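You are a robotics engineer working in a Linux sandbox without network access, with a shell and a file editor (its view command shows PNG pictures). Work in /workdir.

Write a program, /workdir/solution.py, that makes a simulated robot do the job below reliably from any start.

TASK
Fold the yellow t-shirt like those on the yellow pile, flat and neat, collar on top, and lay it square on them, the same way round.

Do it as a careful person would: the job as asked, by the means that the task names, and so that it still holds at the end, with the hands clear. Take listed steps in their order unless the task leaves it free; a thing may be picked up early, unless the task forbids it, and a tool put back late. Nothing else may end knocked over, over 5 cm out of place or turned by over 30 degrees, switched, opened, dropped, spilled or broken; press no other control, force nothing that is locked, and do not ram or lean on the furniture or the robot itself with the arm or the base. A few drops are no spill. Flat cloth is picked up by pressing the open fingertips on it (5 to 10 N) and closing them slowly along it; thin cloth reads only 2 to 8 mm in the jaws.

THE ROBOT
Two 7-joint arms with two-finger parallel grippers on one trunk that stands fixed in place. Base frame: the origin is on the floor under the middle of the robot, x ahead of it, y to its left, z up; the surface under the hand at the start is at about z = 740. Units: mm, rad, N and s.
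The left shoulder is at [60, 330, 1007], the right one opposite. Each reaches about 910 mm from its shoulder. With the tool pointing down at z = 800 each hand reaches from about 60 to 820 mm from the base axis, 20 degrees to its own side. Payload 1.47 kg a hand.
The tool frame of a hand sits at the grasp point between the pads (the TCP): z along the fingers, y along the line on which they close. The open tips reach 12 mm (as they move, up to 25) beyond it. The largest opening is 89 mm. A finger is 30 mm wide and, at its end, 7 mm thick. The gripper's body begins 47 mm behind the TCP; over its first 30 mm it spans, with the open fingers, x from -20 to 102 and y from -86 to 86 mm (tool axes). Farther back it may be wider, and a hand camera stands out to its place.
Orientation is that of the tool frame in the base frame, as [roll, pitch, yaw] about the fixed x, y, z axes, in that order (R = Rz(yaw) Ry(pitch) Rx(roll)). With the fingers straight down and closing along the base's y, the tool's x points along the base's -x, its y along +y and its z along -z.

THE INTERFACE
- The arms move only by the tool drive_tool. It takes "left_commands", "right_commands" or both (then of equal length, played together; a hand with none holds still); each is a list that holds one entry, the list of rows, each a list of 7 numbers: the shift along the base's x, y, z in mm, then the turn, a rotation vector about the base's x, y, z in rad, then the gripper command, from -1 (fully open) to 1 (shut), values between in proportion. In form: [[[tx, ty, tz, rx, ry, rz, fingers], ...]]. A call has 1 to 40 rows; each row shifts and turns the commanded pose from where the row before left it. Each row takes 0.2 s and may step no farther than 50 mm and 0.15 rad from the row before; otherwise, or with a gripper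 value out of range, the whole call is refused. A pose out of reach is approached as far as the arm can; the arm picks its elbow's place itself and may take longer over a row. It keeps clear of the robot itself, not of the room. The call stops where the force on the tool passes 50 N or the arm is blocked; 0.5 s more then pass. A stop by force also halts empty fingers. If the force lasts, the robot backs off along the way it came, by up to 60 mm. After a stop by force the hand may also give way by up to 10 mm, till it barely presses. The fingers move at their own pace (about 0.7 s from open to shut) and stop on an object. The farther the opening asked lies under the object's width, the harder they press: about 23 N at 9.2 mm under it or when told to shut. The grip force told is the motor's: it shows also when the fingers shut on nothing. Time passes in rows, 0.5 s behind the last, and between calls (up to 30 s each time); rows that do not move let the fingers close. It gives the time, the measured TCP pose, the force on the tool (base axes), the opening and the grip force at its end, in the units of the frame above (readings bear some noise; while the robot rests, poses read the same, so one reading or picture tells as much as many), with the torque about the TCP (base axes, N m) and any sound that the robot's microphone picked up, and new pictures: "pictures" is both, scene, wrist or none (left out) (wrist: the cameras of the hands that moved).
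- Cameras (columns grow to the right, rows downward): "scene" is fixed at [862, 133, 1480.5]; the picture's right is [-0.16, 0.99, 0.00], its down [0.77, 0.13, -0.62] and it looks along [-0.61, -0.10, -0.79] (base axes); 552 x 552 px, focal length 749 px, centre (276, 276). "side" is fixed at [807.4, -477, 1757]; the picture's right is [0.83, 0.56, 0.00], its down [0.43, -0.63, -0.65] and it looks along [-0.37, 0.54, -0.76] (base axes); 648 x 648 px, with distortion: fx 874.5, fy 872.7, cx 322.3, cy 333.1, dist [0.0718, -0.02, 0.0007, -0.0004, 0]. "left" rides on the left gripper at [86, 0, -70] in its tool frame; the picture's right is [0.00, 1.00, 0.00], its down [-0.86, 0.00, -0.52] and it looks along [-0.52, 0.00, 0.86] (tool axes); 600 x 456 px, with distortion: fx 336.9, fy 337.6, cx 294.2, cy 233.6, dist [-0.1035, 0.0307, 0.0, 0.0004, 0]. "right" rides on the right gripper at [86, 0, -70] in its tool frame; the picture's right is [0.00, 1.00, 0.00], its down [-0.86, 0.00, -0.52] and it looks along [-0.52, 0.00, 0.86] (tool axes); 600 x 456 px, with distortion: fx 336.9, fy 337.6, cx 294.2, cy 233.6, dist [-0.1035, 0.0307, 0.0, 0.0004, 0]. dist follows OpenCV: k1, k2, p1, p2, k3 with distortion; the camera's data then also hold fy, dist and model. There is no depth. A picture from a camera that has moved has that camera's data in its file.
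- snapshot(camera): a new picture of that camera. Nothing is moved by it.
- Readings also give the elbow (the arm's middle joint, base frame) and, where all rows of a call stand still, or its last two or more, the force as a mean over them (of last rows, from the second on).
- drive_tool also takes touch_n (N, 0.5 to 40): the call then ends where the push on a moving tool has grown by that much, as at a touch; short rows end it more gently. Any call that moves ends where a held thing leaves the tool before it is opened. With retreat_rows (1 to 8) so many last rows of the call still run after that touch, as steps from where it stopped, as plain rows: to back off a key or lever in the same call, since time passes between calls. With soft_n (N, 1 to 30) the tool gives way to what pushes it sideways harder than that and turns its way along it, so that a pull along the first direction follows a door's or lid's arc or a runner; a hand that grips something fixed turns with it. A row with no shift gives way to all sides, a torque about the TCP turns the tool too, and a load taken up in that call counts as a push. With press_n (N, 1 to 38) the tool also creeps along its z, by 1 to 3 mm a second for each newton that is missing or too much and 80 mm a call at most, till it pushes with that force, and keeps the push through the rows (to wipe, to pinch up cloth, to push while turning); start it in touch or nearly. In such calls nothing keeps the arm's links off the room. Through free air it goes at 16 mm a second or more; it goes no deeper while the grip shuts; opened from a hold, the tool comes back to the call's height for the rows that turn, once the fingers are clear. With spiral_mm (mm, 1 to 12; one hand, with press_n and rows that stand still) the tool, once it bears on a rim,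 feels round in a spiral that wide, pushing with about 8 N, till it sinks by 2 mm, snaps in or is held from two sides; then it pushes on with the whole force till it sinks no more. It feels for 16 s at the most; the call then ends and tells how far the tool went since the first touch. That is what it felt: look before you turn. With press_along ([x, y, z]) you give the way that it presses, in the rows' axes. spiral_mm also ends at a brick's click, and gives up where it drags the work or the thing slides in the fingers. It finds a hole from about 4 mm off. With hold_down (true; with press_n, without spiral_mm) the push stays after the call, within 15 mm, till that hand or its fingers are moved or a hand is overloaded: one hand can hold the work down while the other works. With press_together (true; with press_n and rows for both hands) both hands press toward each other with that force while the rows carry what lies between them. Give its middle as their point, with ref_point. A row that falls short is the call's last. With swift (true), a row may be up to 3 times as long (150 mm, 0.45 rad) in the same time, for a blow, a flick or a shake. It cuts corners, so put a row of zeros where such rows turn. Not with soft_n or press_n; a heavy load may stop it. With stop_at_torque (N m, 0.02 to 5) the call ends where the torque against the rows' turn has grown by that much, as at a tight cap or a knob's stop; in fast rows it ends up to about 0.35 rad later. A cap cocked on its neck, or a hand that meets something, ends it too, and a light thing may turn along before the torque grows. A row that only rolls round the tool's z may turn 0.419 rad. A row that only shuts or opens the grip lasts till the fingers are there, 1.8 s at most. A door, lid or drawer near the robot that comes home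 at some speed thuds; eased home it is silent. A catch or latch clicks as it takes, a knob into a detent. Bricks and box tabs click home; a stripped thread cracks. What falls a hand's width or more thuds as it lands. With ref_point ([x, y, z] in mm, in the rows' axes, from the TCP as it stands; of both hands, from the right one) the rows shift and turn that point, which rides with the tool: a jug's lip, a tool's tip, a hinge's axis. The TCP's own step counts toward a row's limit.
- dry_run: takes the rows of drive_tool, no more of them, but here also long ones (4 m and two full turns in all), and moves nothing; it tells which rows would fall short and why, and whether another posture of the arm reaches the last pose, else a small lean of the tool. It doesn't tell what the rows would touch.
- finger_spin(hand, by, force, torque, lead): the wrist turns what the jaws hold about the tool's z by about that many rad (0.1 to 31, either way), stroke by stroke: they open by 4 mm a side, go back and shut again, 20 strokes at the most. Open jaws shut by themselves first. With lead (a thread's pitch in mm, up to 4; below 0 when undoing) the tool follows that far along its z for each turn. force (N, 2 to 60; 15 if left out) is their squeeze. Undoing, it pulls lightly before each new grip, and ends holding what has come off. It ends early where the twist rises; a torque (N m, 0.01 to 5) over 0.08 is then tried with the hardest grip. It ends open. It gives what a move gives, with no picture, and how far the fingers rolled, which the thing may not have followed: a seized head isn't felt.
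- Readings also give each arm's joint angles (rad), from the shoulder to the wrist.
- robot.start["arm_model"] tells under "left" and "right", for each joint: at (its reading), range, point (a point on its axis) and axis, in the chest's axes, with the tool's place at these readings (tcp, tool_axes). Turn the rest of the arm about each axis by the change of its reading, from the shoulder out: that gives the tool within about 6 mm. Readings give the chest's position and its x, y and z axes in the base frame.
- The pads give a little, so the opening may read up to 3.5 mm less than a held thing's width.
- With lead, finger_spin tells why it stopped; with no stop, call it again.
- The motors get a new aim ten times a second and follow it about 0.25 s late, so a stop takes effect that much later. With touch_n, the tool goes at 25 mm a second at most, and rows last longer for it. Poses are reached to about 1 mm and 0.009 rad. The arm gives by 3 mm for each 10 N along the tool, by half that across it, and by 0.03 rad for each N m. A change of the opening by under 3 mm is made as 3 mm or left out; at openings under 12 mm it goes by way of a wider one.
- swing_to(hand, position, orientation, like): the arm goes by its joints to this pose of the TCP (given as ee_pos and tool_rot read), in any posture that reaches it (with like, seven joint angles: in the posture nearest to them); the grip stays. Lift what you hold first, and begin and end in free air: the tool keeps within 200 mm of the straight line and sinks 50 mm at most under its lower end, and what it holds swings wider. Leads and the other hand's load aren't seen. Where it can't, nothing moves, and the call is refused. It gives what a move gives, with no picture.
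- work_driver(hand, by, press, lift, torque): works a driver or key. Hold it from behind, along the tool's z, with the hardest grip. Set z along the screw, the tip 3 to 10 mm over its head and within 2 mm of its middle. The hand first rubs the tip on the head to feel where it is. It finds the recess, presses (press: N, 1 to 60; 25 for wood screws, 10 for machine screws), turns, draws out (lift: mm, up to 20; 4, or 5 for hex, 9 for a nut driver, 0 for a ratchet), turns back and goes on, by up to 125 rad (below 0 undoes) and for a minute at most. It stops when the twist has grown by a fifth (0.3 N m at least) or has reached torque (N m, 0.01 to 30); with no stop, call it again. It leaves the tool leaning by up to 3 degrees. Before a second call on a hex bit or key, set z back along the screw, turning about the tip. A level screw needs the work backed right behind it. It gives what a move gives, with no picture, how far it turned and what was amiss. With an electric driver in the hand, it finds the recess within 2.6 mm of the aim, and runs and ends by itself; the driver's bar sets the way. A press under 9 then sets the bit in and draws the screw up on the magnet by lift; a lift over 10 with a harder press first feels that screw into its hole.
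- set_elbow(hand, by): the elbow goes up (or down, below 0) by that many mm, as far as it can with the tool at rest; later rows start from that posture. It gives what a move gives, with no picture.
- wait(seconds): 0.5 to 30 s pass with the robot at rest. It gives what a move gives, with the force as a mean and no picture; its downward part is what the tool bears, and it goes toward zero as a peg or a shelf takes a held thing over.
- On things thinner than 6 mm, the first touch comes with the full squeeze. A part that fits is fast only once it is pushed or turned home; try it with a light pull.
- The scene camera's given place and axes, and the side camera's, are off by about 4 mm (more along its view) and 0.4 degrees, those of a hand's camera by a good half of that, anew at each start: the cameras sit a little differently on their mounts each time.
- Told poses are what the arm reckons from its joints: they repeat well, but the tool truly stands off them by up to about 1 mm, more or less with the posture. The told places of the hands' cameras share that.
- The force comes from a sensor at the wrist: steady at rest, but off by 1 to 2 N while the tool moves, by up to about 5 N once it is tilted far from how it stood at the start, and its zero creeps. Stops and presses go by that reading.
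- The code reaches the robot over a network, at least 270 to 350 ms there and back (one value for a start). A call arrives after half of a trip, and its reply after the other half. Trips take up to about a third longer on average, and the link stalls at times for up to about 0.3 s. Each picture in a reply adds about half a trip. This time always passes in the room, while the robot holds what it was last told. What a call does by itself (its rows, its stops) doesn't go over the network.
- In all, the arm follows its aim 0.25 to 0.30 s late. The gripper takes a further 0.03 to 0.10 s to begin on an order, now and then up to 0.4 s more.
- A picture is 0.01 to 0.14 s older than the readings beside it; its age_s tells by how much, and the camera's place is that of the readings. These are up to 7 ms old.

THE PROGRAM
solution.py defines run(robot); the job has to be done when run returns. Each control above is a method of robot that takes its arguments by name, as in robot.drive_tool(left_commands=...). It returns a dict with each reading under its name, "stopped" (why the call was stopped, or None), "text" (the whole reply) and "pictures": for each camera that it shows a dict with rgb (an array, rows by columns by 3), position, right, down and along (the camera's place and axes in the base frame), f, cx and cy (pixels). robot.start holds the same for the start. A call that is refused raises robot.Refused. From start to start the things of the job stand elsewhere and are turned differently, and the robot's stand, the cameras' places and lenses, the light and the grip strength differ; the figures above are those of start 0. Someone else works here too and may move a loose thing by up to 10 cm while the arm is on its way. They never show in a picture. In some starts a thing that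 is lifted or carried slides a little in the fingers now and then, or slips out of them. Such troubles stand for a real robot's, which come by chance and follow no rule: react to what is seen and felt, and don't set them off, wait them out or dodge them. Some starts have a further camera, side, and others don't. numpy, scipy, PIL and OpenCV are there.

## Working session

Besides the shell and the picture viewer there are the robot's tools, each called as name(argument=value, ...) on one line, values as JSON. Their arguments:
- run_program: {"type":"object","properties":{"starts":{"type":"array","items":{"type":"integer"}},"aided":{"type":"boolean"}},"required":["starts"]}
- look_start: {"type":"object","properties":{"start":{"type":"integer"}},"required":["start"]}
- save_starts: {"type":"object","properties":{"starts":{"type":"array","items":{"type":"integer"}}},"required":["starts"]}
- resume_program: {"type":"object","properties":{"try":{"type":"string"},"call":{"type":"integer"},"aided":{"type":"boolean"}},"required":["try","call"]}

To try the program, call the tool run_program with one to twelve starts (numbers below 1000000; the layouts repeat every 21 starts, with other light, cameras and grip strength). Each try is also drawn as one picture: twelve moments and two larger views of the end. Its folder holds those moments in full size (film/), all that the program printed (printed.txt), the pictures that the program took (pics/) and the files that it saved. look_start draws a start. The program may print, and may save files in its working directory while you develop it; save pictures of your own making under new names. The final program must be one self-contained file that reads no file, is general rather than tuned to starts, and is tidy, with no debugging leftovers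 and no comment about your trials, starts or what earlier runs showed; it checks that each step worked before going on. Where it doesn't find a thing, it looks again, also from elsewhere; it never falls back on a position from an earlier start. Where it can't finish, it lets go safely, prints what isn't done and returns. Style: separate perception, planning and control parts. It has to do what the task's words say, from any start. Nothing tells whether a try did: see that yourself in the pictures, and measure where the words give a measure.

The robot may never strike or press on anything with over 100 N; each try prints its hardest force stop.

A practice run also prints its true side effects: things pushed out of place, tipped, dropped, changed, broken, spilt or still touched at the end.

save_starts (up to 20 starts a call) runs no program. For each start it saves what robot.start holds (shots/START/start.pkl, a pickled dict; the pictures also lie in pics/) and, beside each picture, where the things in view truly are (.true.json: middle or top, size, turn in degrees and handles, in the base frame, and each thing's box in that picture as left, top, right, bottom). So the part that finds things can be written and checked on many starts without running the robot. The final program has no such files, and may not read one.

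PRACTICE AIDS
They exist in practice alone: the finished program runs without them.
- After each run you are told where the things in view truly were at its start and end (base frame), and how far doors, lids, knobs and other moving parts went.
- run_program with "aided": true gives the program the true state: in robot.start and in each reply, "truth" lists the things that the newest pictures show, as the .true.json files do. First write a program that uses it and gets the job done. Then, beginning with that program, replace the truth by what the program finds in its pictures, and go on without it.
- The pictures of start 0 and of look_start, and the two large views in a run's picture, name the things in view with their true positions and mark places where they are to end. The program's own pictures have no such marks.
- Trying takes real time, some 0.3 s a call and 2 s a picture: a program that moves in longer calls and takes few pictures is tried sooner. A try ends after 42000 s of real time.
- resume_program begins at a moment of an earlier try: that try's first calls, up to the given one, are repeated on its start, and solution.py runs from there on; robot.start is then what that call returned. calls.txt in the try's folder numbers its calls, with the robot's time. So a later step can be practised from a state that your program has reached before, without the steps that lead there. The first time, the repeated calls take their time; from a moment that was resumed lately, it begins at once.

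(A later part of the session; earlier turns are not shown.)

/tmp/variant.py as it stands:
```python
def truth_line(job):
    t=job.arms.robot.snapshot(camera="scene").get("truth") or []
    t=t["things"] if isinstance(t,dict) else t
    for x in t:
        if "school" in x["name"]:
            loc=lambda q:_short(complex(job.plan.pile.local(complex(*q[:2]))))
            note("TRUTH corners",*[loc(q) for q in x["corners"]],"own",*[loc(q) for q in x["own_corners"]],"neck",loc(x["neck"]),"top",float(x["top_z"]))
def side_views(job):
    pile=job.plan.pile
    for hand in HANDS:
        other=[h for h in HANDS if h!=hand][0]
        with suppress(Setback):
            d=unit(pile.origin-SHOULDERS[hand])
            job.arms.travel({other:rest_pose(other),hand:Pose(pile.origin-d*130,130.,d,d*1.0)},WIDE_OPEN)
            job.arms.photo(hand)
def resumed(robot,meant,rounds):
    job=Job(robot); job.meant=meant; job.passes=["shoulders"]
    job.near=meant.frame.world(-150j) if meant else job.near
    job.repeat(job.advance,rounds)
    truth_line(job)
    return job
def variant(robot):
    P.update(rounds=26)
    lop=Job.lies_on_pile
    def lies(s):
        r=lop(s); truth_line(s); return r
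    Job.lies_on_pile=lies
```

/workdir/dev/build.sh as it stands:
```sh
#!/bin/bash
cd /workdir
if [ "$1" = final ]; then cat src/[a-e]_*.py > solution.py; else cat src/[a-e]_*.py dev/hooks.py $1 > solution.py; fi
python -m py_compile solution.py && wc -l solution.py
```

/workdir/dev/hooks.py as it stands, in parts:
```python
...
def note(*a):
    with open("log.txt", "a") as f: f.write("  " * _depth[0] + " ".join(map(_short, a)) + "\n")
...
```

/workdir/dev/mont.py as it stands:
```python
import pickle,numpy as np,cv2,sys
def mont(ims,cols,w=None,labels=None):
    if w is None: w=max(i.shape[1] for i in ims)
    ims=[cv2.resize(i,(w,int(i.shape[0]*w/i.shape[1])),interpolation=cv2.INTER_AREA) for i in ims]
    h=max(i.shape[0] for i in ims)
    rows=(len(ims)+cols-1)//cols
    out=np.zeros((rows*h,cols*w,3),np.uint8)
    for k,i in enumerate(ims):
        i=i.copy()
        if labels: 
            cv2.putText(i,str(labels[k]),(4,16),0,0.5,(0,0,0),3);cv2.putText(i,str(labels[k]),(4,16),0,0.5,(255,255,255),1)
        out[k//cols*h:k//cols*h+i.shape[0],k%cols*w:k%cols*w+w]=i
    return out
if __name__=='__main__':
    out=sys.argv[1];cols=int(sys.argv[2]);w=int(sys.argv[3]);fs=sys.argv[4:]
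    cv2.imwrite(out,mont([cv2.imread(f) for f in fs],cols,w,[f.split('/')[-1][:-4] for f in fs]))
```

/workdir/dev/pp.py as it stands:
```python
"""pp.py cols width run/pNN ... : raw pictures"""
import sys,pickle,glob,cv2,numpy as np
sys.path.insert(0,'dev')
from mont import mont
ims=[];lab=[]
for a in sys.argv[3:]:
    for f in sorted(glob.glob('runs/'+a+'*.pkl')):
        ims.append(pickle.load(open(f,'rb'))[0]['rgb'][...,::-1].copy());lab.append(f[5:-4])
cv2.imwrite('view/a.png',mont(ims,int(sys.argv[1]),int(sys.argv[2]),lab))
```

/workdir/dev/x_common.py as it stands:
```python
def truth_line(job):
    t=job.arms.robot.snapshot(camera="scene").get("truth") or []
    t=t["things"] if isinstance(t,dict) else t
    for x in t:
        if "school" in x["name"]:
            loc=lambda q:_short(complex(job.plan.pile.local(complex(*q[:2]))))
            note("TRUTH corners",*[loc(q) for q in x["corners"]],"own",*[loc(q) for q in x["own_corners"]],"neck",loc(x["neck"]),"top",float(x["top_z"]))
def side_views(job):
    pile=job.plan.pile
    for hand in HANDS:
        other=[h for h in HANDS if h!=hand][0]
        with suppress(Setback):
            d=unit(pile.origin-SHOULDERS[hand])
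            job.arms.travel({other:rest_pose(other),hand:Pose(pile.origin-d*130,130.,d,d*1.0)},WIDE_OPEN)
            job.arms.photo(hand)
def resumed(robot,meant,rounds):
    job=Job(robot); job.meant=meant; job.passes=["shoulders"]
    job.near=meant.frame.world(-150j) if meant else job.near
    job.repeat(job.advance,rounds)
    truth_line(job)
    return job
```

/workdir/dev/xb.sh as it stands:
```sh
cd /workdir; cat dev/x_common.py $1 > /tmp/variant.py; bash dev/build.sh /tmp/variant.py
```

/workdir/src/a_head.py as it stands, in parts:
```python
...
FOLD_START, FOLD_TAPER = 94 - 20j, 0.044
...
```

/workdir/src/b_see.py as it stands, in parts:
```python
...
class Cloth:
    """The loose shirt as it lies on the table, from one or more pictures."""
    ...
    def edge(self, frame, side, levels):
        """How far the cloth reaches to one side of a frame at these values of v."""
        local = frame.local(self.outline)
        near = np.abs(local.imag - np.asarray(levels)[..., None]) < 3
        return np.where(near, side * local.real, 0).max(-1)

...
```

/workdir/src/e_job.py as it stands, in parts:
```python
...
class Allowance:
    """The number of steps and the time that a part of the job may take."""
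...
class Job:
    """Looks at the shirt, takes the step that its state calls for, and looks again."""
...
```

run_program(starts=[20,22,27,30,37,38])

```text
start 20: the program ran to its end; ended at 1004 s after 433 calls; force stops 0; side effects: none; picture: runs/024_start20/film.png
truly, at the start (base frame, mm): yellow school t-shirt middle [570.0, 311.0, 766.0], its own corners (two of the hem, then the upper outer ends) [[586.0, 302.0, 741.0], [561.0, 364.0, 741.0], [545.0, 403.0, 745.0], [624.0, 228.0, 741.0]], the middle of its top edge [587.0, 425.0, 741.0], 24% lying open; folded yellow t-shirt middle [590.0, -62.0, 771.0], turned -109.0 degrees; folded yellow t-shirt middle [585.0, -68.0, 750.0], turned -111.0 degrees
truly, at the end (base frame, mm): yellow school t-shirt middle [581.0, -54.0, 796.0], its own corners (two of the hem, then the upper outer ends) [[664.0, -39.0, 792.0], [618.0, -109.0, 792.0], [632.0, -116.0, 785.0], [632.0, -29.0, 803.0]], the middle of its top edge [694.0, -98.0, 782.0], 29% lying open; folded yellow t-shirt middle [589.0, -54.0, 771.0], turned -107.0 degrees; folded yellow t-shirt middle [589.0, -58.0, 750.0], turned -107.0 degrees
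Sliding the pile.
Spreading the shirt by two corners.
Spreading the shirt by its hem.
Spreading the shirt by its shoulders.
Spreading the shirt by its hem.
Spreading the shirt by its shoulders.
Spreading the shirt by its hem.
Spreading the shirt by its shoulders.
Spreading the shirt by its hem.
Spreading the shirt by its shoulders.
Spreading the shirt by its hem.
Spreading the shirt by its hem.
Spreading the shirt by its shoulders.
Spreading the shirt by its hem.
Folding a side in.
Folding a side in.
Folding the shirt in half.
Laying the shirt on the pile.
Its print lies 13 mm across and 24 mm up from the pile's, turned by -6 degrees; 0 square mm of cloth hang over.
Sliding the pile.
Done: the shirt lies folded on the pile.

start 22: the program ran to its end; ended at 391 s after 155 calls; force stops 0; side effects: none; picture: runs/024_start22/film.png
truly, at the start (base frame, mm): yellow school t-shirt middle [412.0, -12.0, 766.0], its own corners (two of the hem, then the upper outer ends) [[429.0, -20.0, 741.0], [400.0, 40.0, 741.0], [382.0, 78.0, 745.0], [471.0, -91.0, 741.0]], the middle of its top edge [422.0, 103.0, 741.0], 24% lying open; folded yellow t-shirt middle [474.0, -332.0, 771.0], turned -69.0 degrees; folded yellow t-shirt middle [476.0, -339.0, 750.0], turned -71.0 degrees
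truly, at the end (base frame, mm): yellow school t-shirt middle [455.0, -343.0, 795.0], its own corners (two of the hem, then the upper outer ends) [[510.0, -283.0, 785.0], [541.0, -340.0, 787.0], [531.0, -371.0, 797.0], [470.0, -281.0, 802.0]], the middle of its top edge [572.0, -300.0, 783.0], 28% lying open; folded yellow t-shirt middle [474.0, -332.0, 771.0], turned -69.0 degrees
Spreading the shirt by two corners.
Spreading the shirt by its hem.
Spreading the shirt by its shoulders.
Spreading the shirt by its hem.
Folding a side in.
Folding a side in.
Folding the shirt in half.
Laying the shirt on the pile.
Its print lies 7 mm across and 10 mm up from the pile's, turned by 1 degrees; 0 square mm of cloth hang over.
Done: the shirt lies folded on the pile.

start 27: the program ran to its end; ended at 964 s after 376 calls; force stops 0; side effects: none; picture: runs/024_start27/film.png
truly, at the start (base frame, mm): yellow school t-shirt middle [506.0, 222.0, 766.0], its own corners (two of the hem, then the upper outer ends) [[525.0, 222.0, 741.0], [472.0, 263.0, 741.0], [438.0, 288.0, 745.0], [595.0, 179.0, 741.0]], the middle of its top edge [462.0, 328.0, 741.0], 24% lying open; folded yellow t-shirt middle [587.0, -122.0, 771.0], turned -121.0 degrees; folded yellow t-shirt middle [579.0, -124.0, 750.0], turned -124.0 degrees
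truly, at the end (base frame, mm): yellow school t-shirt middle [578.0, -102.0, 798.0], its own corners (two of the hem, then the upper outer ends) [[669.0, -126.0, 786.0], [609.0, -203.0, 795.0], [614.0, -96.0, 801.0], [638.0, -71.0, 798.0]], the middle of its top edge [677.0, -151.0, 783.0], 26% lying open; folded yellow t-shirt middle [587.0, -117.0, 771.0], turned -119.0 degrees; folded yellow t-shirt middle [586.0, -115.0, 750.0], turned -119.0 degrees
Sliding the pile.
Spreading the shirt by two corners.
Spreading the shirt by its hem.
Spreading the shirt by its shoulders.
Folding a side in.
Folding a side in.
Folding the shirt in half.
Laying the shirt on the pile.
Its print lies -6 mm across and 13 mm up from the pile's, turned by 9 degrees; 0 square mm of cloth hang over.
Taking the shirt to a free spot.
Spreading the shirt by two corners.
Spreading the shirt by its hem.
Spreading the shirt by its shoulders.
Spreading the shirt by its hem.
Spreading the shirt by its shoulders.
Spreading the shirt by its hem.
Spreading the shirt by its shoulders.
Folding a side in.
Folding a side in.
Folding the shirt in half.
Laying the shirt on the pile.
Its print lies -3 mm across and 5 mm up from the pile's, turned by 5 degrees; 0 square mm of cloth hang over.
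Sliding the pile.
Done: the shirt lies folded on the pile.

start 30: the program ran to its end; ended at 397 s after 161 calls; force stops 0; side effects: none; picture: runs/024_start30/film.png
truly, at the start (base frame, mm): yellow school t-shirt middle [514.0, 199.0, 766.0], its own corners (two of the hem, then the upper outer ends) [[533.0, 195.0, 741.0], [491.0, 247.0, 741.0], [465.0, 280.0, 745.0], [590.0, 135.0, 741.0]], the middle of its top edge [498.0, 313.0, 741.0], 24% lying open; folded yellow t-shirt middle [553.0, -150.0, 771.0], turned -75.0 degrees; folded yellow t-shirt middle [555.0, -153.0, 750.0], turned -77.0 degrees
truly, at the end (base frame, mm): yellow school t-shirt middle [545.0, -152.0, 796.0], its own corners (two of the hem, then the upper outer ends) [[610.0, -99.0, 791.0], [631.0, -164.0, 788.0], [614.0, -202.0, 801.0], [566.0, -77.0, 798.0]], the middle of its top edge [657.0, -117.0, 782.0], 27% lying open; folded yellow t-shirt middle [550.0, -148.0, 771.0], turned -72.0 degrees; folded yellow t-shirt middle [552.0, -148.0, 750.0], turned -72.0 degrees
Sliding the pile.
Spreading the shirt by two corners.
Spreading the shirt by its hem.
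Spreading the shirt by its shoulders.
Folding a side in.
Folding a side in.
Folding the shirt in half.
Laying the shirt on the pile.
Its print lies -0 mm across and 16 mm up from the pile's, turned by 2 degrees; 0 square mm of cloth hang over.
Sliding the pile.
Done: the shirt lies folded on the pile.

start 37: the program ran to its end; ended at 715 s after 280 calls; force stops 0; side effects: none; picture: runs/024_start37/film.png
truly, at the start (base frame, mm): yellow school t-shirt middle [391.0, 120.0, 766.0], its own corners (two of the hem, then the upper outer ends) [[408.0, 110.0, 741.0], [384.0, 173.0, 741.0], [369.0, 212.0, 745.0], [444.0, 36.0, 741.0]], the middle of its top edge [410.0, 233.0, 741.0], 24% lying open; folded yellow t-shirt middle [521.0, -201.0, 771.0], turned -95.0 degrees; folded yellow t-shirt middle [519.0, -214.0, 750.0], turned -97.0 degrees
truly, at the end (base frame, mm): yellow school t-shirt middle [507.0, -201.0, 797.0], its own corners (two of the hem, then the upper outer ends) [[578.0, -186.0, 787.0], [568.0, -240.0, 783.0], [556.0, -282.0, 784.0], [548.0, -163.0, 800.0]], the middle of its top edge [638.0, -203.0, 780.0], 29% lying open; folded yellow t-shirt middle [521.0, -201.0, 771.0], turned -95.0 degrees; folded yellow t-shirt middle [519.0, -214.0, 750.0], turned -97.0 degrees
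Spreading the shirt by two corners.
Spreading the shirt by two corners.
Spreading the shirt by two corners.
Spreading the shirt by its hem.
Spreading the shirt by its shoulders.
Spreading the shirt by its hem.
Folding a side in.
Taking the shirt to a free spot.
Spreading the shirt by two corners.
Spreading the shirt by two corners.
Spreading the shirt by its shoulders.
Folding a side in.
Folding a side in.
Folding the shirt in half.
Laying the shirt on the pile.
Its print lies -6 mm across and 20 mm up from the pile's, turned by 2 degrees; 0 square mm of cloth hang over.
Done: the shirt lies folded on the pile.

start 38: the program ran to its end; ended at 3264 s after 1464 calls; force stops 0; side effects: none; picture: runs/024_start38/film.png
truly, at the start (base frame, mm): yellow school t-shirt middle [389.0, -152.0, 766.0], its own corners (two of the hem, then the upper outer ends) [[406.0, -160.0, 741.0], [374.0, -101.0, 741.0], [354.0, -64.0, 745.0], [452.0, -228.0, 741.0]], the middle of its top edge [393.0, -38.0, 741.0], 24% lying open; folded yellow t-shirt middle [585.0, -488.0, 771.0], turned -118.0 degrees; folded yellow t-shirt middle [578.0, -490.0, 750.0], turned -121.0 degrees
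truly, at the end (base frame, mm): yellow school t-shirt middle [574.0, -495.0, 795.0], its own corners (two of the hem, then the upper outer ends) [[644.0, -427.0, 757.0], [594.0, -546.0, 787.0], [595.0, -572.0, 786.0], [653.0, -464.0, 783.0]], the middle of its top edge [668.0, -584.0, 770.0], 32% lying open; folded yellow t-shirt middle [577.0, -500.0, 771.0], turned -122.0 degrees; folded yellow t-shirt middle [578.0, -493.0, 750.0], turned -122.0 degrees
 the shirt on the pile.
Its print lies 26 mm across and 29 mm up from the pile's, turned by -7 degrees; 1228 square mm of cloth hang over.
Taking the shirt to a free spot.
Spreading the shirt by two corners.
Spreading the shirt by its shoulders.
Spreading the shirt by two corners.
Setback: a pinch took no cloth
Spreading the shirt by its hem.
Spreading the shirt by its shoulders.
Folding a side in.
Folding a side in.
Folding the shirt in half.
Laying the shirt on the pile.
Its print lies 22 mm across and 24 mm up from the pile's, turned by -1 degrees; 1112 square mm of cloth hang over.
Taking the shirt to a free spot.
Spreading the shirt by two corners.
Spreading the shirt by two corners.
Spreading the shirt by its shoulders.
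Folding a side in.
Folding a side in.
Taking the shirt to a free spot.
Spreading the shirt by two corners.
Spreading the shirt by two corners.
Spreading the shirt by two corners.
Spreading the shirt by its shoulders.
Spreading the shirt by its hem.
Folding a side in.
Folding a side in.
Folding the shirt in half.
Laying the shirt on the pile.
Its print lies 20 mm across and 13 mm up from the pile's, turned by -3 degrees; 580 square mm of cloth hang over.
Taking the shirt to a free spot.
Spreading the shirt by two corners.
Setback: the cloth slipped out of the fingers
Spreading the shirt by two corners.
Spreading the shirt by two corners.
Taking the shirt to a free spot.
Spreading the shirt by two corners.
Spreading the shirt by its shoulders.
Spreading the shirt by its shoulders.
Spreading the shirt by its hem.
Spreading the shirt by its shoulders.
Spreading the shirt by its hem.
Folding a side in.
Folding a side in.
Folding the shirt in half.
Laying the shirt on the pile.
Its print lies 21 mm across and 22 mm up from the pile's, turned by -3 degrees; 0 square mm of cloth hang over.
Taking the shirt to a free spot.
Spreading the shirt by two corners.
Spreading the shirt by two corners.
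Spreading the shirt by two corners.
Setback: the cloth slipped out of the fingers
Taking the shirt to a free spot.
Spreading the shirt by two corners.
Spreading the shirt by its shoulders.
Spreading the shirt by its hem.
Folding a side in.
Folding a side in.
Folding the shirt in half.
Setback: a pinch took no cloth
Folding the shirt in half.
Laying the shirt on the pile.
Its print lies 21 mm across and 28 mm up from the pile's, turned by -4 degrees; 472 square mm of cloth hang over.
Sliding the pile.
Not done: the shirt lies on the pile, but not neatly.
```

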